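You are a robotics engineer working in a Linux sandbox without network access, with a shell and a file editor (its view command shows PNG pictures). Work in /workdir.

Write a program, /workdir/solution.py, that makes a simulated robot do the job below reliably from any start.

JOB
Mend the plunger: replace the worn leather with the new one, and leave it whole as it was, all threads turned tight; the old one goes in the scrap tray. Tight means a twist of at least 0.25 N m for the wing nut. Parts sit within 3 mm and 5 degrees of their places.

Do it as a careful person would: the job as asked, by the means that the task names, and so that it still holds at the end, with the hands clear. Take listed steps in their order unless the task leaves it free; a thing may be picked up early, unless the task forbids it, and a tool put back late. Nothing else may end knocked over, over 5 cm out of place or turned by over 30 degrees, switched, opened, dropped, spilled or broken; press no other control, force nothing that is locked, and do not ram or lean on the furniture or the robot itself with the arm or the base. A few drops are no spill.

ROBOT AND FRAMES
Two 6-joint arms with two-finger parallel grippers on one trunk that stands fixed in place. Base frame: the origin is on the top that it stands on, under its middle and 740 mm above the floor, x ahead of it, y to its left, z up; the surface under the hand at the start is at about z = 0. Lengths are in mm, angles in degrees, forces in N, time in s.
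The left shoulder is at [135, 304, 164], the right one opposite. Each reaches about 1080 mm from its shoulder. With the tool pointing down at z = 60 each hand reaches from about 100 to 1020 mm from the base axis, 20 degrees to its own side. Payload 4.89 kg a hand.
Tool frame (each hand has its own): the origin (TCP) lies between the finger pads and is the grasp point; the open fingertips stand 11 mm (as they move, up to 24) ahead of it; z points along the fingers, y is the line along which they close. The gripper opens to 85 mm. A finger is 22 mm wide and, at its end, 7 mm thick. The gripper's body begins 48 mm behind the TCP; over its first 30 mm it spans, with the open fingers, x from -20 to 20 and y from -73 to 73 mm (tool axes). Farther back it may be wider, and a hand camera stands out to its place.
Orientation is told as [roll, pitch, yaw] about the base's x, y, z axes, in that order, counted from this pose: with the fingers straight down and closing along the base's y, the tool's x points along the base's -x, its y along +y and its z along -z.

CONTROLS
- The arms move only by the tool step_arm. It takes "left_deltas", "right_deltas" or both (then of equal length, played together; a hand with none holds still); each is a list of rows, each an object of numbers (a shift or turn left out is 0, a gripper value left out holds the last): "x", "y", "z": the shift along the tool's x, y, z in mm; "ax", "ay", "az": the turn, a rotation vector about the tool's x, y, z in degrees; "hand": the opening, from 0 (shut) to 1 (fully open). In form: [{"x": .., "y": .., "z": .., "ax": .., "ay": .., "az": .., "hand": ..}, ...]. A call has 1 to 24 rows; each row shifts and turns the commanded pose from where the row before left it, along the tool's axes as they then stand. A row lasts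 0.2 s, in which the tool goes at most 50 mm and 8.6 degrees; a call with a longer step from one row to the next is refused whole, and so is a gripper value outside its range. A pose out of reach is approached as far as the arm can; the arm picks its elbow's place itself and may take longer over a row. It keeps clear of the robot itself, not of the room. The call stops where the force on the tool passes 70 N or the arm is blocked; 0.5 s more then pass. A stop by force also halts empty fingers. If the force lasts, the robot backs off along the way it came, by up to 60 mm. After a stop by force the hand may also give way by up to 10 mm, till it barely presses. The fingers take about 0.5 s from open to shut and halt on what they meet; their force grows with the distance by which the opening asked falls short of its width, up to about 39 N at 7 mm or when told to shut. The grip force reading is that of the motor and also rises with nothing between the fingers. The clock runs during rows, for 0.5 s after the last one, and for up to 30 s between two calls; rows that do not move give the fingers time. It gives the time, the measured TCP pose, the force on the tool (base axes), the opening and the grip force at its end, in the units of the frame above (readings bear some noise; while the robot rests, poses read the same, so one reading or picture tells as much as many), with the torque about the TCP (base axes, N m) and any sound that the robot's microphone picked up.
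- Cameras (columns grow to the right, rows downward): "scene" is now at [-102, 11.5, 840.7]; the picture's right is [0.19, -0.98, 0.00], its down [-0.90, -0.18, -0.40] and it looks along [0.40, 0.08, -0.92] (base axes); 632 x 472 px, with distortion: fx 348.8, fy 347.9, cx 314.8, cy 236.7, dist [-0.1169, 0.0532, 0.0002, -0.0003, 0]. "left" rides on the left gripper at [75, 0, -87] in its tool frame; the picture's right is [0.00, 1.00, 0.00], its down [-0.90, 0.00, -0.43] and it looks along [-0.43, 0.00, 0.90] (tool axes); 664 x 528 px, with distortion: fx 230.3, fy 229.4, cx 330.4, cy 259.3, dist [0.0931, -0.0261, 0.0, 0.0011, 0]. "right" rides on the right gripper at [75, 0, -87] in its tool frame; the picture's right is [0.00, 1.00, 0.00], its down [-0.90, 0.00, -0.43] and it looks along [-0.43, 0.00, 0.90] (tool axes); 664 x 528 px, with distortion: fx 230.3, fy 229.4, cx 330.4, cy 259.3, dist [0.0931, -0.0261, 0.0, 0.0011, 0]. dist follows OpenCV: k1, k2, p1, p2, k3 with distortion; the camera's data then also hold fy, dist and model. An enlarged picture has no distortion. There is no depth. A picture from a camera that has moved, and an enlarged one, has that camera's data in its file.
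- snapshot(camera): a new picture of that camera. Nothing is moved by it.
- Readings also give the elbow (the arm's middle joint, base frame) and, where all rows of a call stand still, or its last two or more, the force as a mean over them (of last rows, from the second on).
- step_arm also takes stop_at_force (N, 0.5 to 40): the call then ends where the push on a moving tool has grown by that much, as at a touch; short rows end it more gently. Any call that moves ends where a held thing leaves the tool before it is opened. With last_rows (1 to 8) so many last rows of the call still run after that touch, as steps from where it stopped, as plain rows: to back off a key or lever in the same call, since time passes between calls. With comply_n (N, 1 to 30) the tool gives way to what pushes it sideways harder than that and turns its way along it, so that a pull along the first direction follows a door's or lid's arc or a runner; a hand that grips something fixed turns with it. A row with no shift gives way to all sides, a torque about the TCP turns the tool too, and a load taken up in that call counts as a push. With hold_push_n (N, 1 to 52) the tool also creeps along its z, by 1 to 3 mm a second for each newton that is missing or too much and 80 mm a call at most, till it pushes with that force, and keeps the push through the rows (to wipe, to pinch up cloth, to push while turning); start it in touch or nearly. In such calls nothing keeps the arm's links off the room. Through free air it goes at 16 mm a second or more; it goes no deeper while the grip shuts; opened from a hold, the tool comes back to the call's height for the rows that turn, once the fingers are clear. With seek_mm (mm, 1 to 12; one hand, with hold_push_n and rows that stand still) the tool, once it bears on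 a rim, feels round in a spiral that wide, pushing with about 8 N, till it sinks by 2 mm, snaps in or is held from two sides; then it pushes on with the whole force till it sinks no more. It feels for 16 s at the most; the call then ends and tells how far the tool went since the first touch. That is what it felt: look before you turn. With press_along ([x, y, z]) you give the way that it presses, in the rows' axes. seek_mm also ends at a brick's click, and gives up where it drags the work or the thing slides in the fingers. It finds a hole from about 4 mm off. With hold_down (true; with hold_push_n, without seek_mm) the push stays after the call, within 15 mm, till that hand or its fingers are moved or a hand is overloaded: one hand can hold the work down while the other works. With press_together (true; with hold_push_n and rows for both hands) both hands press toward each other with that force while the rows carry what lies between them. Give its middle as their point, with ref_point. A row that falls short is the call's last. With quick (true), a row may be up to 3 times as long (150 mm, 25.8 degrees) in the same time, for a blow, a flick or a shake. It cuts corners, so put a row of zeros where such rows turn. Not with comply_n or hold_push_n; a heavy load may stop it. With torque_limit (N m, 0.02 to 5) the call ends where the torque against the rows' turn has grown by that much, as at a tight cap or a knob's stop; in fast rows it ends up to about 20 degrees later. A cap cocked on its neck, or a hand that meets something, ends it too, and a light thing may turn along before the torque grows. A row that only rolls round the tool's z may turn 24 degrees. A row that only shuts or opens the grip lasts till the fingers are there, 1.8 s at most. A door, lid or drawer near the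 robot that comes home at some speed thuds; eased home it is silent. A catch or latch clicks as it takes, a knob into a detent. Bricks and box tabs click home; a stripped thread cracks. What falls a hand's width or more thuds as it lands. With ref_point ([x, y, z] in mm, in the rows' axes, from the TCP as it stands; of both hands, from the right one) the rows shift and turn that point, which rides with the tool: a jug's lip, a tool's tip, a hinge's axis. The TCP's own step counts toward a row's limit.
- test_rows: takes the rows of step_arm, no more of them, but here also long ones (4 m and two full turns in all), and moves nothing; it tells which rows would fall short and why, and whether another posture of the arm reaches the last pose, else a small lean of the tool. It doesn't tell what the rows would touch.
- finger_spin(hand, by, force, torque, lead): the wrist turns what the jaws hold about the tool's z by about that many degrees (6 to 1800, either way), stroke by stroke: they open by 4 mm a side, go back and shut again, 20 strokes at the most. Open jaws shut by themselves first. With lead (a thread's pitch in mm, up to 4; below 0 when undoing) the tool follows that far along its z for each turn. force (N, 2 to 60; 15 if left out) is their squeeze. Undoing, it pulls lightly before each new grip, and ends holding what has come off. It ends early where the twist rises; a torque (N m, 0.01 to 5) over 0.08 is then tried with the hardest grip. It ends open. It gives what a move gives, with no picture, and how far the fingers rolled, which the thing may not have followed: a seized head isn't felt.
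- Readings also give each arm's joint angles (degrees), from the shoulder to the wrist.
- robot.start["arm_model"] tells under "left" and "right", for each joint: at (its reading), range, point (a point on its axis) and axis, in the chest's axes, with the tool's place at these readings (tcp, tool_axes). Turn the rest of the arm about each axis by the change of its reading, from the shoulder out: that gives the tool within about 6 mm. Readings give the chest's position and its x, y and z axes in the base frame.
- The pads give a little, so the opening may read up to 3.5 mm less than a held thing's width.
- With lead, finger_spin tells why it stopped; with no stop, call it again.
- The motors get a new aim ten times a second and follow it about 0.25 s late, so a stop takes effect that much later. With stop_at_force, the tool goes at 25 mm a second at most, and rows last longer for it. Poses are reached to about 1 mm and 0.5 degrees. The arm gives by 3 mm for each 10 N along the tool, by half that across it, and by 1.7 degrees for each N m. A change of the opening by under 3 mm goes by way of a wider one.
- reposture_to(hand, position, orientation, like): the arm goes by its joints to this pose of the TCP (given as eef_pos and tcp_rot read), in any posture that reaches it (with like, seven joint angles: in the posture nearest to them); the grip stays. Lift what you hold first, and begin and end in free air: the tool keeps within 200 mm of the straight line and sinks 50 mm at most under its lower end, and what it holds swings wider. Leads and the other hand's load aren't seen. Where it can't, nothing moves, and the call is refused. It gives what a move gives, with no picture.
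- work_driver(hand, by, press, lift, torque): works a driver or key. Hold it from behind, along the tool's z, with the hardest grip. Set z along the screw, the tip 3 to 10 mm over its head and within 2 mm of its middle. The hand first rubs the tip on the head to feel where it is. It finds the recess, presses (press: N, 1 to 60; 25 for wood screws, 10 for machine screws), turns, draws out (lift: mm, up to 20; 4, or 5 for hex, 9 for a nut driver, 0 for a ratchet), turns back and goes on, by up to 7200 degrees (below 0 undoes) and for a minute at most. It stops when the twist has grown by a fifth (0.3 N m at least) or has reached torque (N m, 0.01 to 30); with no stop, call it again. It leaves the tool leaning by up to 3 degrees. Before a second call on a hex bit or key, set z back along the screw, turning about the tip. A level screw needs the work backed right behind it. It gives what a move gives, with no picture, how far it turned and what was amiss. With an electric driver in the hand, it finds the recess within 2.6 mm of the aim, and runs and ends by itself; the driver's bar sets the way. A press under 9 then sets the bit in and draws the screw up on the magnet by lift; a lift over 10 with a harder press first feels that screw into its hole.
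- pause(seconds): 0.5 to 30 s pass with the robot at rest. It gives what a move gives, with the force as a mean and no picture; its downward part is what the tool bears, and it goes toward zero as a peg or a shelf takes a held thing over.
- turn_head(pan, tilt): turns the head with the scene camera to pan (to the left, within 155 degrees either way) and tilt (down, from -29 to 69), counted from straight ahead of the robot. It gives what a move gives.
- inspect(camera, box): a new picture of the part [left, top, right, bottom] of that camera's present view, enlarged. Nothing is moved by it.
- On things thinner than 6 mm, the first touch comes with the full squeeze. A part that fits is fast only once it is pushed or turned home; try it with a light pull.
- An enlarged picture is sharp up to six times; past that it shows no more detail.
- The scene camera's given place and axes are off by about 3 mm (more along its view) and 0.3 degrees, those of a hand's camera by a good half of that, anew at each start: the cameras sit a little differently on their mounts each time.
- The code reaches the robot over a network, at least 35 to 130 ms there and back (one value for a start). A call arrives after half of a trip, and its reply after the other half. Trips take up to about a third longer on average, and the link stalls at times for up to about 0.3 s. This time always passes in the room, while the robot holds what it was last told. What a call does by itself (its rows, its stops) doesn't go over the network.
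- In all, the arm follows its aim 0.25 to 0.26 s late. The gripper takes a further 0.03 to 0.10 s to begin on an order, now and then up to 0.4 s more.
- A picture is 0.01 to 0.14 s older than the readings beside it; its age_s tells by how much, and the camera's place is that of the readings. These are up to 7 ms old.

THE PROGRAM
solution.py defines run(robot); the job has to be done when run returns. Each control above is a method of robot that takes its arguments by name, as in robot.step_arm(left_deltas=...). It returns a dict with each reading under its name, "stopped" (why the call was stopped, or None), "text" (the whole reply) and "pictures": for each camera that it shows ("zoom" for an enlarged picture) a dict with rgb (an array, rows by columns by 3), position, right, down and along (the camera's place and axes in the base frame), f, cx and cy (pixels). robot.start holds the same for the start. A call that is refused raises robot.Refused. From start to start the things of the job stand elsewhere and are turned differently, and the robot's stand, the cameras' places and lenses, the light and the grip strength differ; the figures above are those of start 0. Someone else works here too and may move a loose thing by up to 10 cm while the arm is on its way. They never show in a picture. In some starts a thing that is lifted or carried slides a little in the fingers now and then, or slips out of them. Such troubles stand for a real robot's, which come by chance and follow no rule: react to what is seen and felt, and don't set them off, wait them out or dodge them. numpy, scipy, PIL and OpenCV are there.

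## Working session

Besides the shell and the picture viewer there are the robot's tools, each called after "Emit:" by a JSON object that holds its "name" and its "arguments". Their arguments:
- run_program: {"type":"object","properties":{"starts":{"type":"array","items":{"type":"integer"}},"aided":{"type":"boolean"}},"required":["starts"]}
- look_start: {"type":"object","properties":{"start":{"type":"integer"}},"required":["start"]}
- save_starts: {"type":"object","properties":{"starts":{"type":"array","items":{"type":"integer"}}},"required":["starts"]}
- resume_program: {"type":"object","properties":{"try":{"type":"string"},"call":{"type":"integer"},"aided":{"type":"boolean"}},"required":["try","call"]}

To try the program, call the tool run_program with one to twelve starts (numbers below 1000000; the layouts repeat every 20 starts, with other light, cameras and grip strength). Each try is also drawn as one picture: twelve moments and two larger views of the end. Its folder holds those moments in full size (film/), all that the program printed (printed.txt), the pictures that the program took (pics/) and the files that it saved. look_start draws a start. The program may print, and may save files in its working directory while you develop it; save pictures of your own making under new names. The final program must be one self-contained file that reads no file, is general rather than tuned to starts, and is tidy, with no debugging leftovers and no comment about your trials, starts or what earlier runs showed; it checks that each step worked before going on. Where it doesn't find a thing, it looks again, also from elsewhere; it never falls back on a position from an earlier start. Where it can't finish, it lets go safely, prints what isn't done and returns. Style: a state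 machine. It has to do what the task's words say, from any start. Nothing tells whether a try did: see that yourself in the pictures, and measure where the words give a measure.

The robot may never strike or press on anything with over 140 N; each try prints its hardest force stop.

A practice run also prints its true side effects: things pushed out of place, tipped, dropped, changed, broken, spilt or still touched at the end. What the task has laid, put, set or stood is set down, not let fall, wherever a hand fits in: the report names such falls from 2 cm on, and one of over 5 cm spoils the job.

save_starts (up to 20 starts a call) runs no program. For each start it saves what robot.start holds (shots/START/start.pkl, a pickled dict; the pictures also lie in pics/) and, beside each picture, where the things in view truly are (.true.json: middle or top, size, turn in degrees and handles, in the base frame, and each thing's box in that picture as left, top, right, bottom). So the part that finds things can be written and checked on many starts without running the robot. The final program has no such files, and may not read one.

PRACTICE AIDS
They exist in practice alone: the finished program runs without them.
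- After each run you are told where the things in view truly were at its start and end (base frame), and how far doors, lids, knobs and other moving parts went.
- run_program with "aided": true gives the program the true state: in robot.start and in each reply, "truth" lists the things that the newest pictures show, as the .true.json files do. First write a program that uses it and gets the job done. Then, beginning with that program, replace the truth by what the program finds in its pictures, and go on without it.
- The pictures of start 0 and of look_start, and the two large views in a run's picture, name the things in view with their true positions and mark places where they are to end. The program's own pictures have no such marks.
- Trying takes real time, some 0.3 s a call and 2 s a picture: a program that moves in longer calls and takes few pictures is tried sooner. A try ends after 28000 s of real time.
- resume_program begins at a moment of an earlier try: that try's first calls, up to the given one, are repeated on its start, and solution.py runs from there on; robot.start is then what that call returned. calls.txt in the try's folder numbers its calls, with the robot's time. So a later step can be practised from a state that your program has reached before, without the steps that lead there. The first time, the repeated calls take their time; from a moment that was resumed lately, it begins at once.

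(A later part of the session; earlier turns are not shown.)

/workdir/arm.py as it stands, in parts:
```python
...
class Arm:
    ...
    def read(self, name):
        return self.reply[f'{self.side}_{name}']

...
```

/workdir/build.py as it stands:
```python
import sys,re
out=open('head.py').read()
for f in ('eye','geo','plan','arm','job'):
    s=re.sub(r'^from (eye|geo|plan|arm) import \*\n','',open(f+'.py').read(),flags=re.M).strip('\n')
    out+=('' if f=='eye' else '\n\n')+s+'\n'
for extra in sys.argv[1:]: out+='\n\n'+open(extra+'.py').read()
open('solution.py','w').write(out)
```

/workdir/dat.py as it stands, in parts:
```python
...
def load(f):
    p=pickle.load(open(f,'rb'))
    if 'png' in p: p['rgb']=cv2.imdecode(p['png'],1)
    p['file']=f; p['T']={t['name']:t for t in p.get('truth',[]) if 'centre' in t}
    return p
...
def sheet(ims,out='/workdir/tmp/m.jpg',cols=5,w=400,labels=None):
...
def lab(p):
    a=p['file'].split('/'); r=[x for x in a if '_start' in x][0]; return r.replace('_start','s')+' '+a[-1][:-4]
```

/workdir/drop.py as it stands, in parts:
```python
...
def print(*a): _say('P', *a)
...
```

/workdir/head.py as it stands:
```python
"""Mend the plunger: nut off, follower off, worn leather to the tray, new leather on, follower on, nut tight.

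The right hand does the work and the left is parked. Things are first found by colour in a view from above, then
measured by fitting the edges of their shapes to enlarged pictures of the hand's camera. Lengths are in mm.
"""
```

Emit:
{"name": "run_program", "arguments": {"starts": [26,29,36,37], "aided": false}}

```text
start 26: the program ran to its end; ended at 983 s after 651 calls; force stops 0; side effects: none; picture: runs/020_start26/film.png
truly, at the start (base frame, mm): follower middle [300.0, 100.0, 81.0], turned -90.0 degrees; wing nut middle [300.0, 100.0, 105.0], turned -90.0 degrees; worn leather middle [300.0, 100.0, 72.0], turned -90.0 degrees; scrap tray top [291.0, -105.0, 4.0], turned -115.0 degrees; pump barrel middle [662.0, 530.0, 140.0], turned -55.0 degrees; leaflet middle [515.0, 122.0, 133.0], turned -90.0 degrees; scrap tray middle [291.0, -105.0, 11.0], turned -115.0 degrees
truly, at the end (base frame, mm): new leather middle [243.0, 346.0, 8.0], turned -78.0 degrees; follower middle [328.0, 248.0, 18.0], turned -115.0 degrees; wing nut middle [185.0, 100.0, 11.0], turned 89.0 degrees; worn leather middle [300.0, 100.0, 72.0], turned -90.0 degrees; scrap tray top [291.0, -105.0, 4.0], turned -115.0 degrees; scrap tray middle [291.0, -105.0, 11.0], turned -115.0 degrees; leaflet middle [515.0, 122.0, 133.0], turned -90.0 degrees; woven grip middle [110.0, -220.0, 28.0], turned -77.0 degrees
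lay_follower: the part slipped out of the fingers
lay_follower: the follower is nowhere to be seen
lay_follower: the follower is nowhere to be seen
lay_follower: the follower is nowhere to be seen
lay_follower: the follower is nowhere to be seen
lay_follower: the follower is nowhere to be seen
Not done: lay follower, scrap worn, fit leather, fit follower, start nut, run down, tighten, review

start 29: the program ran to its end; ended at 407 s after 239 calls; force stops 0; side effects: none; picture: runs/020_start29/film.png
truly, at the start (base frame, mm): new leather middle [390.0, 358.0, 8.0], turned -19.0 degrees; follower middle [300.0, 150.0, 81.0], turned -90.0 degrees; wing nut middle [300.0, 150.0, 105.0], turned -90.0 degrees; worn leather middle [300.0, 150.0, 72.0], turned -90.0 degrees; scrap tray top [261.0, -22.0, 4.0], turned -123.0 degrees; pump barrel middle [662.0, 580.0, 140.0], turned -55.0 degrees; leaflet middle [597.0, 79.0, 133.0], turned -100.0 degrees; scrap tray middle [261.0, -22.0, 11.0], turned -123.0 degrees
truly, at the end (base frame, mm): new leather middle [300.0, 150.0, 72.0], turned -21.0 degrees; follower middle [300.0, 149.0, 81.0], turned -94.0 degrees; wing nut middle [300.0, 150.0, 105.0], turned 116.0 degrees; worn leather middle [263.0, -26.0, 12.0], turned -90.0 degrees; scrap tray top [261.0, -22.0, 4.0], turned -123.0 degrees; scrap tray middle [261.0, -22.0, 11.0], turned -123.0 degrees; woven grip middle [110.0, -170.0, 28.0], turned -77.0 degrees; leaflet middle [597.0, 79.0, 133.0], turned -100.0 degrees
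The plunger is mended and the worn leather lies in the scrap tray.

start 36: the program ran to its end; ended at 438 s after 250 calls; force stops 0; side effects: none; picture: runs/020_start36/film.png
truly, at the start (base frame, mm): new leather middle [128.0, 146.0, 8.0], turned -92.0 degrees; follower middle [250.0, 50.0, 81.0], turned -90.0 degrees; wing nut middle [250.0, 50.0, 105.0], turned -90.0 degrees; worn leather middle [250.0, 50.0, 72.0], turned -90.0 degrees; scrap tray top [274.0, -190.0, 4.0], turned -119.0 degrees; leaflet middle [502.0, 34.0, 133.0], turned -94.0 degrees; pump barrel middle [612.0, 480.0, 140.0], turned -55.0 degrees; scrap tray middle [274.0, -190.0, 11.0], turned -119.0 degrees
truly, at the end (base frame, mm): new leather middle [250.0, 50.0, 72.0], turned -94.0 degrees; follower middle [250.0, 50.0, 81.0], turned -96.0 degrees; wing nut middle [250.0, 50.0, 105.0], turned 124.0 degrees; worn leather middle [274.0, -190.0, 12.0], turned -90.0 degrees; scrap tray top [274.0, -190.0, 4.0], turned -119.0 degrees; scrap tray middle [274.0, -190.0, 11.0], turned -119.0 degrees; woven grip middle [60.0, -270.0, 28.0], turned -77.0 degrees; leaflet middle [502.0, 34.0, 133.0], turned -94.0 degrees
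fit_follower: the part slipped out of the fingers
The plunger is mended and the worn leather lies in the scrap tray.

start 37: the program ran to its end; ended at 444 s after 259 calls; force stops 0; side effects: none; picture: runs/020_start37/film.png
truly, at the start (base frame, mm): new leather middle [206.0, 298.0, 8.0], turned 64.0 degrees; scrap tray top [251.0, -228.0, 4.0], turned -70.0 degrees; leaflet middle [508.0, -50.0, 133.0], turned -93.0 degrees; pump barrel middle [612.0, 480.0, 140.0], turned -55.0 degrees; scrap tray middle [251.0, -228.0, 11.0], turned -70.0 degrees
truly, at the end (base frame, mm): new leather middle [250.0, 50.0, 72.0], turned 67.0 degrees; follower middle [250.0, 50.0, 81.0], turned -93.0 degrees; wing nut middle [250.0, 50.0, 105.0], turned 123.0 degrees; worn leather middle [252.0, -230.0, 12.0], turned -91.0 degrees; scrap tray top [251.0, -228.0, 4.0], turned -70.0 degrees; scrap tray middle [251.0, -228.0, 11.0], turned -70.0 degrees; woven grip middle [60.0, -270.0, 28.0], turned -77.0 degrees; leaflet middle [508.0, -50.0, 133.0], turned -93.0 degrees
lay_nut: the wing nut slipped out of the fingers
The plunger is mended and the worn leather lies in the scrap tray.
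```

View /workdir/runs/020_start26/film.png

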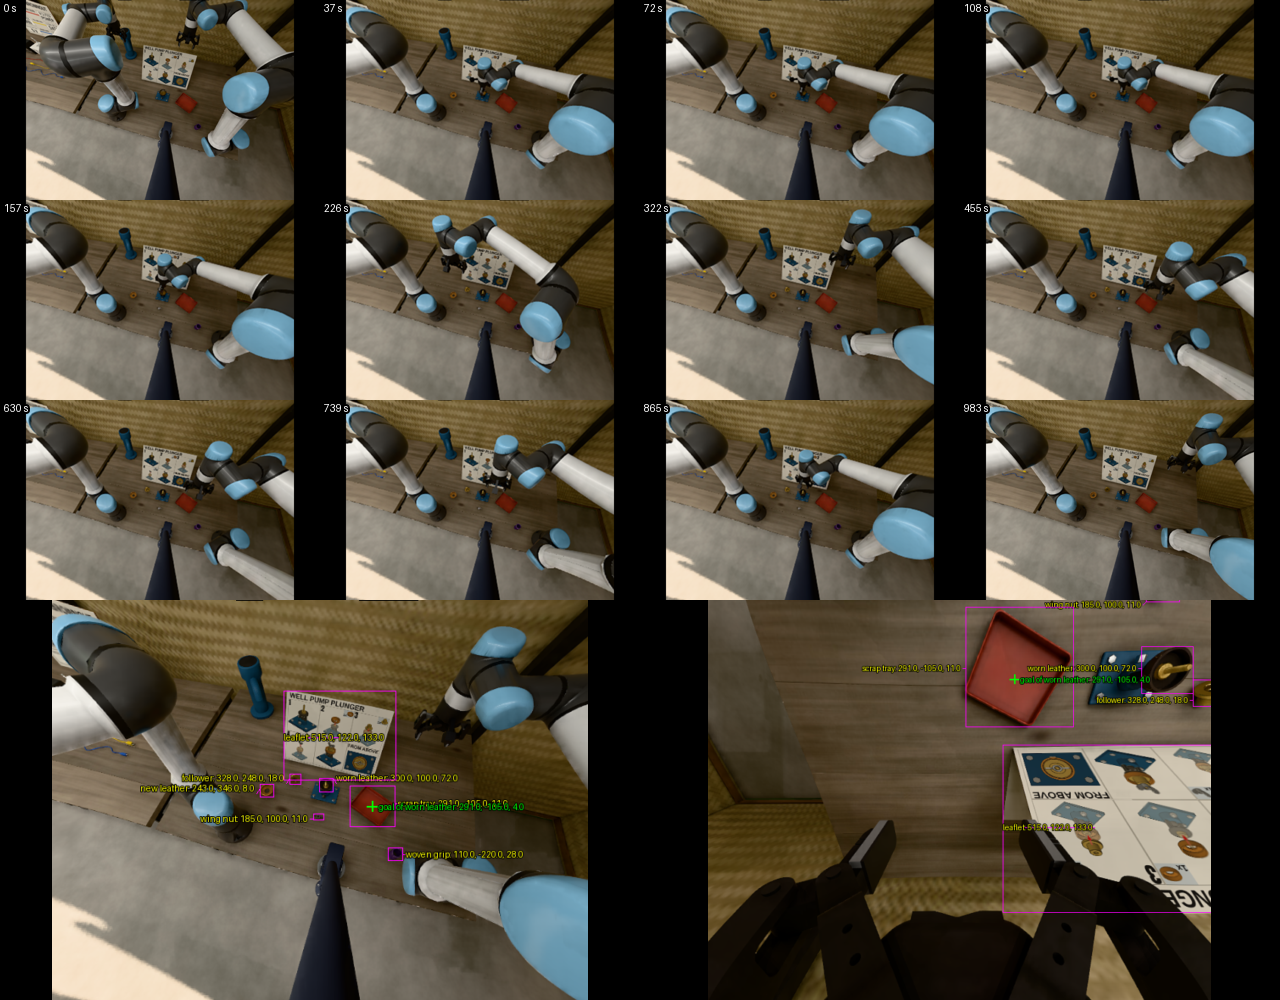

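```bash
cd /workdir; cp solution.py sol_v1.py; ls runs/020_start26 runs/020_start26/pics | head -40; sed -n 85,125p runs/020_start26/calls.txt | cut -c1-150
```

```text
runs/020_start26:
calls.txt
film
film.png
pics
printed.txt
solution.py

runs/020_start26/pics:
000_left.json
000_left.png
000_right.json
000_right.png
000_scene.json
000_scene.png
005_zoom.json
005_zoom.png
006_zoom.json
006_zoom.png
008_zoom.json
008_zoom.png
012_zoom.json
012_zoom.png
014_zoom.json
014_zoom.png
017_zoom.json
017_zoom.png
019_zoom.json
019_zoom.png
022_zoom.json
022_zoom.png
112_zoom.json
112_zoom.png
115_zoom.json
115_zoom.png
129_zoom.json
129_zoom.png
130_zoom.json
130_zoom.png
131_zoom.json
85 147.4 s step_arm
86 148.6 s step_arm
87 151.1 s step_arm
88 152.5 s step_arm
89 152.6 s inspect
90 156.5 s step_arm
91 156.6 s inspect
92 160.0 s step_arm
93 160.8 s step_arm
94 161.6 s step_arm
95 162.7 s step_arm
96 165.0 s step_arm
97 167.4 s step_arm
98 169.0 s step_arm
99 170.4 s step_arm
100 172.0 s step_arm
101 172.8 s step_arm
102 176.2 s step_arm
103 176.3 s inspect
104 177.0 s inspect
105 177.7 s inspect
106 178.5 s inspect
107 179.2 s inspect
108 183.5 s step_arm
109 183.6 s inspect
110 188.2 s step_arm
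111 188.2 s inspect
112 188.9 s inspect
113 189.7 s inspect
114 190.4 s inspect
115 193.8 s step_arm
116 193.9 s inspect
117 194.5 s inspect
118 195.2 s inspect
119 196.0 s inspect
120 196.7 s inspect
121 201.0 s step_arm
122 201.1 s inspect
123 205.7 s step_arm
124 205.8 s inspect
125 206.5 s inspect
```

```bash
cd /workdir; python build.py dev drop; python -c "import solution"; rm -rf data; echo ok
```

```text
ok
```

Emit:
{"name": "run_program", "arguments": {"starts": [18], "aided": true}}

```text
start 18: the program ran to its end; ended at 359 s after 216 calls; force stops 0; side effects: plunger worn was dropped, not set down; picture: runs/021_start18/film.png
truly, at the start (base frame, mm): new leather middle [394.0, 193.0, 8.0], turned -51.0 degrees; worn leather middle [300.0, 100.0, 72.0], turned -90.0 degrees; scrap tray top [326.0, -172.0, 4.0], turned -100.0 degrees; pump barrel middle [662.0, 530.0, 140.0], turned -55.0 degrees; leaflet middle [611.0, 133.0, 133.0], turned -72.0 degrees; scrap tray middle [326.0, -172.0, 11.0], turned -100.0 degrees
truly, at the end (base frame, mm): new leather middle [394.0, 193.0, 8.0], turned -51.0 degrees; follower middle [299.0, 230.0, 13.0], turned -96.0 degrees; wing nut middle [185.0, 97.0, 11.0], turned 94.0 degrees; worn leather middle [334.0, 4.0, 8.0], turned 68.0 degrees; scrap tray top [326.0, -172.0, 4.0], turned -100.0 degrees; scrap tray middle [326.0, -172.0, 11.0], turned -100.0 degrees; leaflet middle [611.0, 133.0, 133.0], turned -72.0 degrees; woven grip middle [110.0, -220.0, 28.0], turned -77.0 degrees
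tipped
```

```bash
cd /workdir; grep -E '^(DROP|P )' runs/021_start18/data/log.txt | cut -c1-200; grep -c short runs/021_start18/data/log.txt; cat sh.py dv.py dat.py
```

```text
DROP wing nut at 84 from axis -> 102 [198.0, 97.0, 11.0] 93.0 0
P lay_nut: test drop
DROP wing nut at 110 from axis -> 111 [189.0, 101.0, 11.0] 94.0 0
P lay_nut: test drop
DROP wing nut at 115 from axis -> 116 [184.0, 103.0, 11.0] 94.0 0
P lay_nut: test drop
DROP follower at 119 from axis -> 166 [313.0, 265.0, 13.0] -96.0 0
P lay_follower: test drop
DROP worn leather at 161 from axis -> 161 [319.0, -60.0, 8.0] -91.0 0
P scrap_worn: test drop
DROP worn leather at 170 from axis -> 102 [334.0, 4.0, 8.0] 68.0 180
P scrap_worn: test drop
0
import sys; sys.path.insert(0,'/workdir')
from dat import *
run=sys.argv[1]; nums=[int(x) for x in sys.argv[2].split(',')]; cols=int(sys.argv[3]); w=int(sys.argv[4])
P=[load(glob.glob(f'/workdir/runs/{run}/data/{n:03d}_*.pkl')[0]) for n in nums]
sheet([p['rgb'] for p in P],cols=cols,w=w,labels=[lab(p) for p in P])
from dat import *
from eye import *
def view(p,mount=None): return View(p,p['tcp'],tool_axes(p['rot']),p['opening'],np.zeros(3) if mount is None else mount)
def draw(v,bodies,others=(),up=1,crop=None):
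    im=cv2.resize(v.rgb,None,fx=up,fy=up,interpolation=cv2.INTER_CUBIC); m=np.percentile(im,90); im=np.clip(im*(200/max(m,1)),0,255).astype(np.uint8)
    allp=[]
    for b in bodies:
        pts,n=v.outline(b,[o for o in (*bodies,*others) if o is not b])
        for u in (v.project(pts)+.5)*up-.5: cv2.circle(im,tuple(np.round(u*16).astype(int)),16,(0,255,0),-1,cv2.LINE_AA,4); allp.append(u)
    if crop and allp:
        c=((np.min(allp,0)+np.max(allp,0))/2).astype(int); M=np.float32([[1,0,crop/2-c[0]],[0,1,crop/2-c[1]]]); im=cv2.warpAffine(im,M,(crop,crop))
    return im
def yawed(a): return turned([0,0,a])
RUNS=sorted({f.split('/')[3] for f in files('cal')})
import pickle,glob,cv2,numpy as np,os
def load(f):
    p=pickle.load(open(f,'rb'))
    if 'png' in p: p['rgb']=cv2.imdecode(p['png'],1)
    p['file']=f; p['T']={t['name']:t for t in p.get('truth',[]) if 'centre' in t}
    return p
def files(tag,run='*'): return sorted(glob.glob(f'/workdir/runs/{run}/**/[0-9][0-9][0-9]_{tag}.pkl',recursive=True))
def sheet(ims,out='/workdir/tmp/m.jpg',cols=5,w=400,labels=None):
    L=[]
    for i,im in enumerate(ims):
        if im.ndim==2: im=np.dstack([im]*3)
        h=int(w*ims[0].shape[0]/ims[0].shape[1]); im=cv2.resize(np.ascontiguousarray(im[:,:,::-1]),(w,h),interpolation=cv2.INTER_AREA)
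        if labels: cv2.putText(im,labels[i],(4,h-6),0,0.45,(0,255,255),1)
        L.append(im)
    while len(L)%cols: L.append(np.zeros_like(L[0]))
    cv2.imwrite(out,np.vstack([np.hstack(L[i:i+cols]) for i in range(0,len(L),cols)]))
def lab(p):
    a=p['file'].split('/'); r=[x for x in a if '_start' in x][0]; return r.replace('_start','s')+' '+a[-1][:-4]
```

Emit:
{"name": "run_program", "arguments": {"starts": [40,41,42,43,44,45,46,47,48,59], "aided": true}}

```text
start 40: the program ran to its end; ended at 487 s after 304 calls; force stops 0; side effects: plunger worn was dropped, not set down; plunger follower was dropped, not set down; picture: runs/022_start40/film.png
truly, at the start (base frame, mm): new leather middle [317.0, 287.0, 8.0], turned -13.0 degrees; follower middle [300.0, 150.0, 81.0], turned -90.0 degrees; wing nut middle [300.0, 150.0, 105.0], turned -90.0 degrees; worn leather middle [300.0, 150.0, 72.0], turned -90.0 degrees; scrap tray top [265.0, -115.0, 4.0], turned -115.0 degrees; leaflet middle [552.0, 155.0, 133.0], turned -87.0 degrees; pump barrel middle [662.0, 580.0, 140.0], turned -55.0 degrees; scrap tray middle [265.0, -115.0, 11.0], turned -115.0 degrees
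truly, at the end (base frame, mm): new leather middle [299.0, 150.0, 72.0], turned -14.0 degrees; follower middle [306.0, 34.0, 18.0], turned 125.0 degrees; wing nut middle [186.0, 151.0, 11.0], turned 84.0 degrees; worn leather middle [270.0, -97.0, 12.0], turned -90.0 degrees; scrap tray top [265.0, -115.0, 4.0], turned -115.0 degrees; scrap tray middle [265.0, -115.0, 11.0], turned -115.0 degrees; leaflet middle [552.0, 155.0, 133.0], turned -87.0 degrees; woven grip middle [110.0, -170.0, 28.0], turned -77.0 degrees
tipped

start 41: the program ran to its end; ended at 168 s after 97 calls; force stops 0; side effects: none; picture: runs/022_start41/film.png
truly, at the start (base frame, mm): new leather middle [264.0, 137.0, 8.0], turned 153.0 degrees; follower middle [250.0, 0.0, 81.0], turned -90.0 degrees; wing nut middle [250.0, 0.0, 105.0], turned -90.0 degrees; worn leather middle [250.0, 0.0, 72.0], turned -90.0 degrees; leaflet middle [574.0, -56.0, 133.0], turned -102.0 degrees; pump barrel middle [612.0, 430.0, 140.0], turned -55.0 degrees
truly, at the end (base frame, mm): new leather middle [264.0, 137.0, 8.0], turned 153.0 degrees; follower middle [250.0, 0.0, 81.0], turned -90.0 degrees; wing nut middle [457.0, -28.0, 7.0], turned 2.0 degrees; worn leather middle [250.0, 0.0, 72.0], turned -90.0 degrees; leaflet middle [574.0, -56.0, 133.0], turned -102.0 degrees; scrap tray middle [178.0, -136.0, 11.0], turned -111.0 degrees
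tipped

start 42: the program ran to its end; ended at 328 s after 192 calls; force stops 0; side effects: none; picture: runs/022_start42/film.png
truly, at the start (base frame, mm): new leather middle [122.0, 126.0, 8.0], turned 6.0 degrees; follower middle [200.0, 0.0, 81.0], turned -90.0 degrees; wing nut middle [200.0, 0.0, 105.0], turned -90.0 degrees; worn leather middle [200.0, 0.0, 72.0], turned -90.0 degrees; scrap tray top [278.0, -271.0, 4.0], turned -69.0 degrees; leaflet middle [473.0, 85.0, 133.0], turned -80.0 degrees; pump barrel middle [562.0, 430.0, 140.0], turned -55.0 degrees
truly, at the end (base frame, mm): new leather middle [7.0, 173.0, 8.0], turned 141.0 degrees; follower middle [223.0, 129.0, 13.0], turned -90.0 degrees; wing nut middle [199.0, -131.0, 11.0], turned 18.0 degrees; worn leather middle [279.0, -273.0, 12.0], turned -108.0 degrees; scrap tray top [278.0, -271.0, 4.0], turned -69.0 degrees
tipped

start 43: the program ran to its end; ended at 170 s after 95 calls; force stops 0; side effects: none; picture: runs/022_start43/film.png
truly, at the start (base frame, mm): new leather middle [282.0, 34.0, 8.0], turned 23.0 degrees; scrap tray top [220.0, -160.0, 4.0], turned -95.0 degrees; leaflet middle [546.0, 44.0, 133.0], turned -74.0 degrees; pump barrel middle [562.0, 480.0, 140.0], turned -55.0 degrees
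truly, at the end (base frame, mm): new leather middle [282.0, 34.0, 8.0], turned 23.0 degrees; follower middle [200.0, 50.0, 81.0], turned -90.0 degrees; wing nut middle [214.0, 225.0, 8.0], turned -100.0 degrees; worn leather middle [200.0, 50.0, 72.0], turned -90.0 degrees; scrap tray top [220.0, -160.0, 4.0], turned -95.0 degrees; leaflet middle [546.0, 44.0, 133.0], turned -74.0 degrees
tipped

start 44: the program ran to its end; ended at 176 s after 107 calls; force stops 0; side effects: none; picture: runs/022_start44/film.png
truly, at the start (base frame, mm): new leather middle [354.0, 318.0, 8.0], turned 145.0 degrees; follower middle [300.0, 150.0, 81.0], turned -90.0 degrees; wing nut middle [300.0, 150.0, 105.0], turned -90.0 degrees; worn leather middle [300.0, 150.0, 72.0], turned -90.0 degrees; scrap tray top [251.0, -24.0, 4.0], turned -58.0 degrees; leaflet middle [595.0, 58.0, 133.0], turned -106.0 degrees; pump barrel middle [662.0, 580.0, 140.0], turned -55.0 degrees; scrap tray middle [251.0, -24.0, 11.0], turned -58.0 degrees
truly, at the end (base frame, mm): new leather middle [354.0, 318.0, 8.0], turned 145.0 degrees; follower middle [355.0, 142.0, 17.0], turned -17.0 degrees; wing nut middle [187.0, 169.0, 11.0], turned 90.0 degrees; worn leather middle [307.0, 154.0, 78.0], turned -98.0 degrees; scrap tray top [251.0, -24.0, 4.0], turned -58.0 degrees; leaflet middle [595.0, 58.0, 133.0], turned -106.0 degrees; scrap tray middle [251.0, -24.0, 11.0], turned -58.0 degrees
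tipped

start 45: the program ran to its end; ended at 400 s after 253 calls; force stops 0; side effects: plunger follower was dropped, not set down; picture: runs/022_start45/film.png
truly, at the start (base frame, mm): new leather middle [260.0, 250.0, 8.0], turned -178.0 degrees; follower middle [250.0, 100.0, 81.0], turned -90.0 degrees; wing nut middle [250.0, 100.0, 105.0], turned -90.0 degrees; worn leather middle [250.0, 100.0, 72.0], turned -90.0 degrees; scrap tray top [334.0, -115.0, 4.0], turned -59.0 degrees; leaflet middle [597.0, 106.0, 133.0], turned -107.0 degrees; pump barrel middle [612.0, 530.0, 140.0], turned -55.0 degrees; scrap tray middle [334.0, -115.0, 11.0], turned -59.0 degrees
truly, at the end (base frame, mm): new leather middle [250.0, 290.0, 8.0], turned 174.0 degrees; follower middle [138.0, 120.0, 13.0], turned -92.0 degrees; wing nut middle [364.0, 101.0, 11.0], turned 87.0 degrees; worn leather middle [335.0, -115.0, 12.0], turned -90.0 degrees; scrap tray top [334.0, -115.0, 4.0], turned -59.0 degrees
tipped

start 46: the program ran to its end; ended at 324 s after 195 calls; force stops 0; side effects: plunger worn was dropped, not set down; plunger follower was dropped, not set down; picture: runs/022_start46/film.png
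truly, at the start (base frame, mm): new leather middle [243.0, 346.0, 8.0], turned -78.0 degrees; scrap tray top [291.0, -105.0, 4.0], turned -115.0 degrees; pump barrel middle [662.0, 530.0, 140.0], turned -55.0 degrees; leaflet middle [515.0, 122.0, 133.0], turned -90.0 degrees; scrap tray middle [291.0, -105.0, 11.0], turned -115.0 degrees
truly, at the end (base frame, mm): new leather middle [243.0, 346.0, 8.0], turned -78.0 degrees; follower middle [300.0, 230.0, 13.0], turned -88.0 degrees; wing nut middle [185.0, 100.0, 11.0], turned 89.0 degrees; worn leather middle [303.0, 51.0, 16.0], turned 86.0 degrees; scrap tray top [291.0, -105.0, 4.0], turned -115.0 degrees; leaflet middle [515.0, 122.0, 133.0], turned -90.0 degrees; scrap tray middle [291.0, -105.0, 11.0], turned -115.0 degrees; woven grip middle [110.0, -220.0, 28.0], turned -77.0 degrees
tipped

start 47: the program ran to its end; ended at 401 s after 250 calls; force stops 0; side effects: plunger worn was dropped, not set down; plunger follower was dropped, not set down; picture: runs/022_start47/film.png
truly, at the start (base frame, mm): new leather middle [325.0, 174.0, 8.0], turned -163.0 degrees; follower middle [300.0, 0.0, 81.0], turned -90.0 degrees; wing nut middle [300.0, 0.0, 105.0], turned -90.0 degrees; worn leather middle [300.0, 0.0, 72.0], turned -90.0 degrees; scrap tray top [370.0, -153.0, 4.0], turned -64.0 degrees; pump barrel middle [662.0, 430.0, 140.0], turned -55.0 degrees; leaflet middle [620.0, -78.0, 133.0], turned -104.0 degrees; scrap tray middle [370.0, -153.0, 11.0], turned -64.0 degrees
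truly, at the end (base frame, mm): new leather middle [325.0, 174.0, 8.0], turned -163.0 degrees; follower middle [413.0, 20.0, 13.0], turned -116.0 degrees; wing nut middle [185.0, -1.0, 11.0], turned 83.0 degrees; worn leather middle [316.0, -45.0, 16.0], turned -92.0 degrees; scrap tray top [370.0, -153.0, 4.0], turned -64.0 degrees; scrap tray middle [370.0, -153.0, 11.0], turned -64.0 degrees; leaflet middle [620.0, -78.0, 133.0], turned -104.0 degrees; woven grip middle [116.0, -310.0, 28.0], turned -68.0 degrees
GAVE UP scrap_worn

start 48: the program ran to its end; ended at 166 s after 95 calls; force stops 0; side effects: none; picture: runs/022_start48/film.png
truly, at the start (base frame, mm): new leather middle [484.0, 18.0, 8.0], turned 67.0 degrees; follower middle [300.0, 0.0, 81.0], turned -90.0 degrees; wing nut middle [300.0, 0.0, 105.0], turned -90.0 degrees; worn leather middle [300.0, 0.0, 72.0], turned -90.0 degrees; scrap tray top [286.0, -215.0, 4.0], turned -105.0 degrees; leaflet middle [679.0, 5.0, 133.0], turned -82.0 degrees; pump barrel middle [662.0, 430.0, 140.0], turned -55.0 degrees; scrap tray middle [286.0, -215.0, 11.0], turned -105.0 degrees
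truly, at the end (base frame, mm): new leather middle [484.0, 18.0, 8.0], turned 67.0 degrees; follower middle [300.0, 0.0, 81.0], turned -90.0 degrees; wing nut middle [215.0, 1.0, 7.0], turned 80.0 degrees; worn leather middle [300.0, 0.0, 72.0], turned -90.0 degrees; scrap tray top [286.0, -215.0, 4.0], turned -105.0 degrees; scrap tray middle [286.0, -215.0, 11.0], turned -105.0 degrees; woven grip middle [116.0, -310.0, 28.0], turned -68.0 degrees
tipped

start 59: the program ran to its end; ended at 970 s after 628 calls; force stops 0; side effects: none; picture: runs/022_start59/film.png
truly, at the start (base frame, mm): new leather middle [401.0, 230.0, 8.0], turned -21.0 degrees; follower middle [300.0, 150.0, 81.0], turned -90.0 degrees; wing nut middle [300.0, 150.0, 105.0], turned -90.0 degrees; worn leather middle [300.0, 150.0, 72.0], turned -90.0 degrees; scrap tray top [252.0, -125.0, 4.0], turned -118.0 degrees; pump barrel middle [662.0, 580.0, 140.0], turned -55.0 degrees; leaflet middle [601.0, 74.0, 133.0], turned -79.0 degrees
truly, at the end (base frame, mm): new leather middle [324.0, 198.0, 16.0], turned 73.0 degrees; follower middle [300.0, 280.0, 13.0], turned -83.0 degrees; wing nut middle [187.0, 171.0, 11.0], turned 90.0 degrees; worn leather middle [258.0, -127.0, 12.0], turned -72.0 degrees; scrap tray top [252.0, -125.0, 4.0], turned -118.0 degrees; scrap tray middle [252.0, -125.0, 11.0], turned -118.0 degrees; woven grip middle [110.0, -170.0, 28.0], turned -77.0 degrees
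GAVE UP fit_leather
```

```bash
cd /workdir; for d in runs/022_*; do echo $d; grep -E '^(DROP|P )' $d/data/log.txt | grep -v 'test drop' | uniq | cut -c1-120 | sed 's/DROP //; s/from axis //; s/\.0//g' | paste -sd'|' ; done
```

```text
runs/022_start40
wing nut at 85 -> 99 [201, 151, 11] 85 0|wing nut at 114 -> 116 [184, 148, 11] 85 0|wing nut at 116 -> 114 [186, 150, 11] 84 0|follower at 105 -> 118 [318, 33, 13] -81 0|worn leather at 230 -> 249 [270, -97, 12] -90 0|new leather at 97 -> 157 [309, 307, 8] -16 0|new leather at 107 -> 89 [308, 239, 8] -12 0|new leather at 79 -> 123 [307, 273, 8] -14 0|follower at 100 -> 84 [315, 67, 13] -73 0|follower at 18 -> 116 [306, 34, 18] 125 115
runs/022_start41
wing nut at 32 -> 209 [457, -28, 7] 2 121
runs/022_start42
wing nut at 36 -> 103 [239, -95, 11] 22 0|wing nut at 114 -> 122 [211, -121, 11] 22 0|worn leather at 94 -> 100 [242, -91, 8] -81 0|new leather at 32 -> 259 [7, 173, 8] 141 180
runs/022_start43
wing nut at 55 -> 176 [214, 225, 8] -100 90
runs/022_start44
follower at 1 -> 56 [355, 142, 17] -17 115
runs/022_start45
wing nut at 66 -> 86 [336, 102, 11] 89 0|wing nut at 99 -> 106 [356, 98, 11] 88 0|wing nut at 108 -> 112 [362, 97, 11] 87 0|follower at 60 -> 69 [182, 113, 13] -87 0|follower at 85 -> 90 [160, 102, 13] -87 0|follower at 107 -> 78 [176, 126, 13] -92 0|new leather at 97 -> 89 [255, 189, 8] -178 0|new leather at 49 -> 190 [250, 290, 8] 174 180
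runs/022_start46
wing nut at 80 -> 98 [202, 101, 11] 89 0|wing nut at 100 -> 109 [191, 100, 11] 89 0|follower at 127 -> 136 [298, 236, 13] -90 0|follower at 132 -> 131 [298, 231, 13] -90 0|follower at 131 -> 130 [293, 230, 13] -88 0|worn leather at 32 -> 49 [303, 51, 16] 86 180
runs/022_start47
wing nut at 110 -> 123 [177, -1, 11] 83 0|wing nut at 118 -> 116 [184, 1, 11] 83 0|wing nut at 115 -> 115 [185, -3, 11] 83 0|follower at 18 -> 210 [504, 48, 13] -140 0|follower at 193 -> 183 [480, 35, 13] -132 0|follower at 179 -> 169 [467, 29, 13] -115 0|worn leather at 35 -> 48 [316, -45, 16] -92 0|P scrap_worn: there is no room to grip the worn leather
runs/022_start48
wing nut at 15 -> 85 [215, 1, 7] 80 121
runs/022_start59
follower at 30 -> 189 [281, 338, 13] -83 0|follower at 145 -> 139 [296, 289, 13] -75 0|follower at 138 -> 141 [290, 291, 13] -83 0|worn leather at 160 -> 154 [284, -3, 8] -75 0|worn leather at 175 -> 92 [335, 65, 8] -72 0|worn leather at 133 -> 131 [308, 19, 8] -72 0|new leather at 103 -> 91 [359, 219, 12] -28 10|new leather at 55 -> 99 [344, 239, 8] 69 0|new leather at 67 -> 54 [324, 198, 16] 73 0|P fit_leather: the new leather is nowhere to be seen
```

```bash
cd /workdir
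python - <<'E'
from dat import *
P=[]
for d in sorted(glob.glob('runs/02[12]_*')):
    fs=sorted(glob.glob(d+'/data/*.pkl'))
    if 'tipped' in open(d+'/printed.txt').read():
        P+=[load(f) for f in fs[-3:-1]]; print(d,[f.split('/')[-1] for f in fs[-3:]])
sheet([p['rgb'] for p in P],cols=6,w=260,labels=[lab(p) for p in P])
E
```

```text
runs/021_start18 ['040_find.pkl', '041_find.pkl', '042_find.pkl']
runs/022_start40 ['071_find.pkl', '072_find.pkl', '073_find.pkl']
runs/022_start41 ['010_find.pkl', '011_find.pkl', '012_find.pkl']
runs/022_start42 ['036_find.pkl', '037_find.pkl', '038_find.pkl']
runs/022_start43 ['010_find.pkl', '011_find.pkl', '012_find.pkl']
runs/022_start44 ['012_find.pkl', '013_find.pkl', '014_find.pkl']
runs/022_start45 ['054_find.pkl', '055_find.pkl', '056_find.pkl']
runs/022_start46 ['038_find.pkl', '039_find.pkl', '040_find.pkl']
runs/022_start48 ['010_find.pkl', '011_find.pkl', '012_find.pkl']
```

View /workdir/tmp/m.jpg

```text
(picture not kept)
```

```bash
cd /workdir; cat plan.py; python - <<'E'
import pickle,numpy as np
np.set_printoptions(precision=2,suppress=True)
s=pickle.load(open('shots/1/start.pkl','rb')); m=s['arm_model']['right']
for k in m: print(k, np.array(m[k]).round(2).tolist())
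E
```

```text
from eye import *


def heading(angle):
    return np.array([np.cos(np.radians(angle)), np.sin(np.radians(angle))])


class Block:
    """The room that a thing takes: an upright box with rounded corners."""

    def __init__(self, middle, height, size=(0.0, 0.0), yaw=0.0, radius=0.0):
        self.middle, self.height, self.size = np.array(middle, float)[:2], height, np.array(size, float)
        self.yaw, self.radius = yaw, radius

    def gap(self, points):
        """The level distance of each point from the block, below 0 inside it."""
        beyond = abs((points[..., :2] - self.middle) @ np.array([heading(self.yaw), heading(self.yaw + 90)]).T) - self.size / 2
        return np.linalg.norm(np.maximum(beyond, 0), axis=-1) + np.minimum(beyond.max(-1), 0) - self.radius


class Plan:
    """A view redrawn from straight above on a level plane, with its colours told from the table's."""

    CELL = 2.5

    def __init__(self, view, z=0.0, wood=None):
        self.places = np.dstack(np.meshgrid(np.arange(0, 760, self.CELL), np.arange(-520, 700, self.CELL), indexing='ij'))
        points = np.dstack([self.places, np.full(self.places.shape[:2], z)])
        pixels = view.project(points)
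        rays = (points - view.eye) @ view.tool
        self.seen = ((pixels > 2) & (pixels < view.size - 3)).all(-1) & (-rays[..., 0] < 0.62 * rays[..., 2])
        fineness = view.f * self.CELL / (view.eye[2] - z)
        self.colour = sample(cv2.GaussianBlur(view.colour, (0, 0), max(0.5, 0.4 * fineness)), pixels)
        self.wood = np.median(self.colour[self.seen], axis=0) if wood is None else wood
        r, g, b = np.moveaxis(self.colour - self.wood, -1, 0)
        self.red = self.seen & (r - g > 0.37) & (g - b < 1.1 * (r - g)) & (b - g < 0.65 * (r - g))
        self.blue = self.seen & (b - r > 0.6) & (g > r)
        self.yellow = self.seen & (g - b > 0.3) & ~self.red
        self.dark = self.seen & (r < -0.7) & (g < -0.7)
        self.foreign = self.seen & ((np.hypot(r - g, b - g) > 0.3) | (g < -1.0))

    def patches(self, mask, least_area):
        """The mask's patches, largest first, as blocks of unknown height."""
        mask = cv2.morphologyEx(mask.astype(np.uint8), cv2.MORPH_CLOSE, np.ones((3, 3), np.uint8))
        contours = cv2.findContours(mask, cv2.RETR_EXTERNAL, cv2.CHAIN_APPROX_SIMPLE)[0]
        blocks = []
        for contour in sorted(contours, key=cv2.contourArea, reverse=True):
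            if cv2.contourArea(contour) * self.CELL ** 2 >= least_area:
                middle, size, yaw = cv2.minAreaRect(self.places[contour[:, 0, 1], contour[:, 0, 0]].astype(np.float32))
                blocks.append(Block(middle, 300.0, np.sort(size)[::-1], yaw if size[0] > size[1] else yaw + 90))
        return blocks

    def best_match(self, signal, stencil, yaws):
        """The score, place and turn at which a stencil (a function of along and across, mm) matches best."""
        offsets = np.dstack(np.meshgrid(*[np.arange(-90, 91) * self.CELL] * 2, indexing='ij'))
        best = (-np.inf, None, None)
        for yaw in yaws:
            kernel = stencil(offsets @ heading(yaw), offsets @ heading(yaw + 90)).astype(np.float32)
            scores = cv2.filter2D(signal.astype(np.float32), -1, kernel / kernel[kernel > 0].sum(), borderType=cv2.BORDER_CONSTANT)
            top = np.unravel_index(scores.argmax(), scores.shape)
            if scores[top] > best[0]:
                best = (scores[top], self.places[top], yaw)
        return best

    def tray(self):
        """The red tray, even if only part of it shows."""
        signal = self.red - 1.0 * (self.seen & ~self.red & ~self.dark)
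        score, middle, yaw = self.best_match(signal, lambda u, v: (abs(u) < 76) & (abs(v) < 61), range(0, 180, 4))
        return Block(middle, 22.0, (150, 120), yaw) if score > 0.2 else None

    def leaflet(self):
        """The standing leaflet, from its foot: a long straight step from the table up to white paper."""
        light = self.colour[..., 2]
        rise = np.zeros_like(light)
        rise[3:-2] = np.minimum(light[5:], light[4:-1]) - np.maximum(light[:-5], light[1:-4])
        rise[np.roll(light, -2, 0) > np.log(260)] *= 4
        signal = np.clip(rise, 0, 0.3) * (self.seen & (light > self.wood[2] - 0.2) & ~np.roll(self.foreign, 3, 0))
        score, middle, yaw = self.best_match(signal, lambda u, v: (abs(u) < 2.5) & (abs(v) < 210), range(-45, 46, 2))
        return Block(middle + 100 * heading(yaw), 270.0, (200, 430), yaw) if score > 0.16 else None
at [7.18, -2.49, 0.0, 95.72, 93.24, 90.0, 7.18]
range [[-170.0, 170.0], [-95.0, 112.0], [0.0, 0.0], [2.0, 164.0], [-66.0, 273.0], [-170.0, 170.0], [-175.0, 175.0]]
point [[60.0, -420.0, 0.0], [42.8, -283.1, 0.0], [42.8, -283.1, 0.0], [40.8, -415.4, 424.6], [429.1, -366.5, 402.6], [413.3, -240.5, 402.6], [512.5, -228.0, 302.6]]
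axis [[0.0, 0.0, 1.0], [-0.12, 0.99, 0.0], [0.0, 0.0, 0.0], [-0.12, 0.99, 0.0], [0.12, -0.99, 0.0], [-0.99, -0.12, -0.0], [0.0, 0.0, -1.0]]Traceback (most recent call last):
  File "<stdin>", line 4, in <module>
numpy._core._exceptions._UFuncOutputCastingError: Cannot cast ufunc 'multiply' output from dtype('float64') to dtype('bool') with casting rule 'same_kind'
```

```bash
cd /workdir; python - <<'E'
import pickle,numpy as np,json,glob
s=pickle.load(open('shots/1/start.pkl','rb')); m=s['arm_model']['right']
print(m.keys(), m['tcp'])
for i in range(20):
    T={}
    for f in glob.glob(f'shots/{i}/**/*.true.json',recursive=True):
        d=json.load(open(f)); d=d if isinstance(d,list) else d.get('things',d)
        for t in d:
            if 'centre' in t: T[t['name']]=t
    if i==0: print(T['leaflet'],T['pump barrel'],T.get('woven grip'))
    print(i,*[f"{k[:6]}{tuple(int(x) for x in T[k]['centre'][:2])}" for k in ('worn leather','new leather','scrap tray','leaflet','woven grip') if k in T], T.get('leaflet',{}).get('yaw'))
E
python - <<'E'
from dat import *
ims=[cv2.imread(f'/workdir/shots/{i}/pics/000_scene.png')[:,:,::-1] for i in (0,3,8,13)]
sheet(ims,cols=2,w=630)
E
```

```text
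dict_keys(['at', 'range', 'point', 'axis', 'slides', 'tcp', 'tool_axes']) [512.5, -228.0, 160.5]
{'name': 'leaflet', 'centre': [552.0, 155.0, 133.0], 'size': [420.0, 193.0, 265.0], 'yaw': -87.0, 'tilt': 0, 'foot_top_z': [0.0, 265.0], 'box': [-33, 125, 221, 335]} {'name': 'pump barrel', 'centre': [662.0, 580.0, 140.0], 'size': [124.0, 193.0, 280.0], 'yaw': -55.0, 'tilt': 0, 'foot_top_z': [0.0, 280.0], 'box': [279, 244, 414, 436]} None
0 worn l(300, 150) new le(317, 287) scrap (265, -115) leafle(552, 155) -87.0
1 new le(264, 137) leafle(574, -56) -102.0
2 leafle(473, 85) -80.0
3 new le(282, 34) leafle(546, 44) -74.0
4 worn l(300, 150) new le(354, 318) scrap (251, -24) leafle(595, 58) -106.0
5 worn l(250, 100) new le(260, 250) scrap (334, -115) leafle(597, 106) -107.0
6 worn l(300, 100) new le(243, 346) scrap (291, -105) leafle(515, 122) -90.0
7 worn l(300, 0) new le(325, 174) scrap (370, -153) leafle(620, -78) -104.0
8 worn l(300, 0) new le(484, 18) leafle(679, 5) -82.0
9 worn l(300, 150) new le(390, 358) scrap (261, -22) leafle(597, 79) -100.0
10 worn l(250, 50) new le(348, 160) leafle(555, 122) -106.0
11 worn l(300, 50) new le(292, 185) scrap (341, -209) leafle(612, -3) -107.0
12 worn l(250, 150) new le(203, 261) scrap (178, -15) leafle(598, 115) -82.0
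13 worn l(250, 0) new le(347, 54) leafle(558, -94) -101.0
14 new le(267, 232) scrap (278, -82) leafle(553, 86) -75.0
15 worn l(300, 100) new le(257, 363) scrap (264, -52) leafle(591, 95) -92.0
16 worn l(250, 50) new le(128, 146) scrap (274, -190) leafle(502, 34) -94.0
17 scrap (251, -228) leafle(508, -50) -93.0
18 worn l(300, 100) new le(394, 193) scrap (326, -172) leafle(611, 133) -72.0
19 worn l(300, 150) new le(401, 230) scrap (252, -125) leafle(601, 74) -79.0
```

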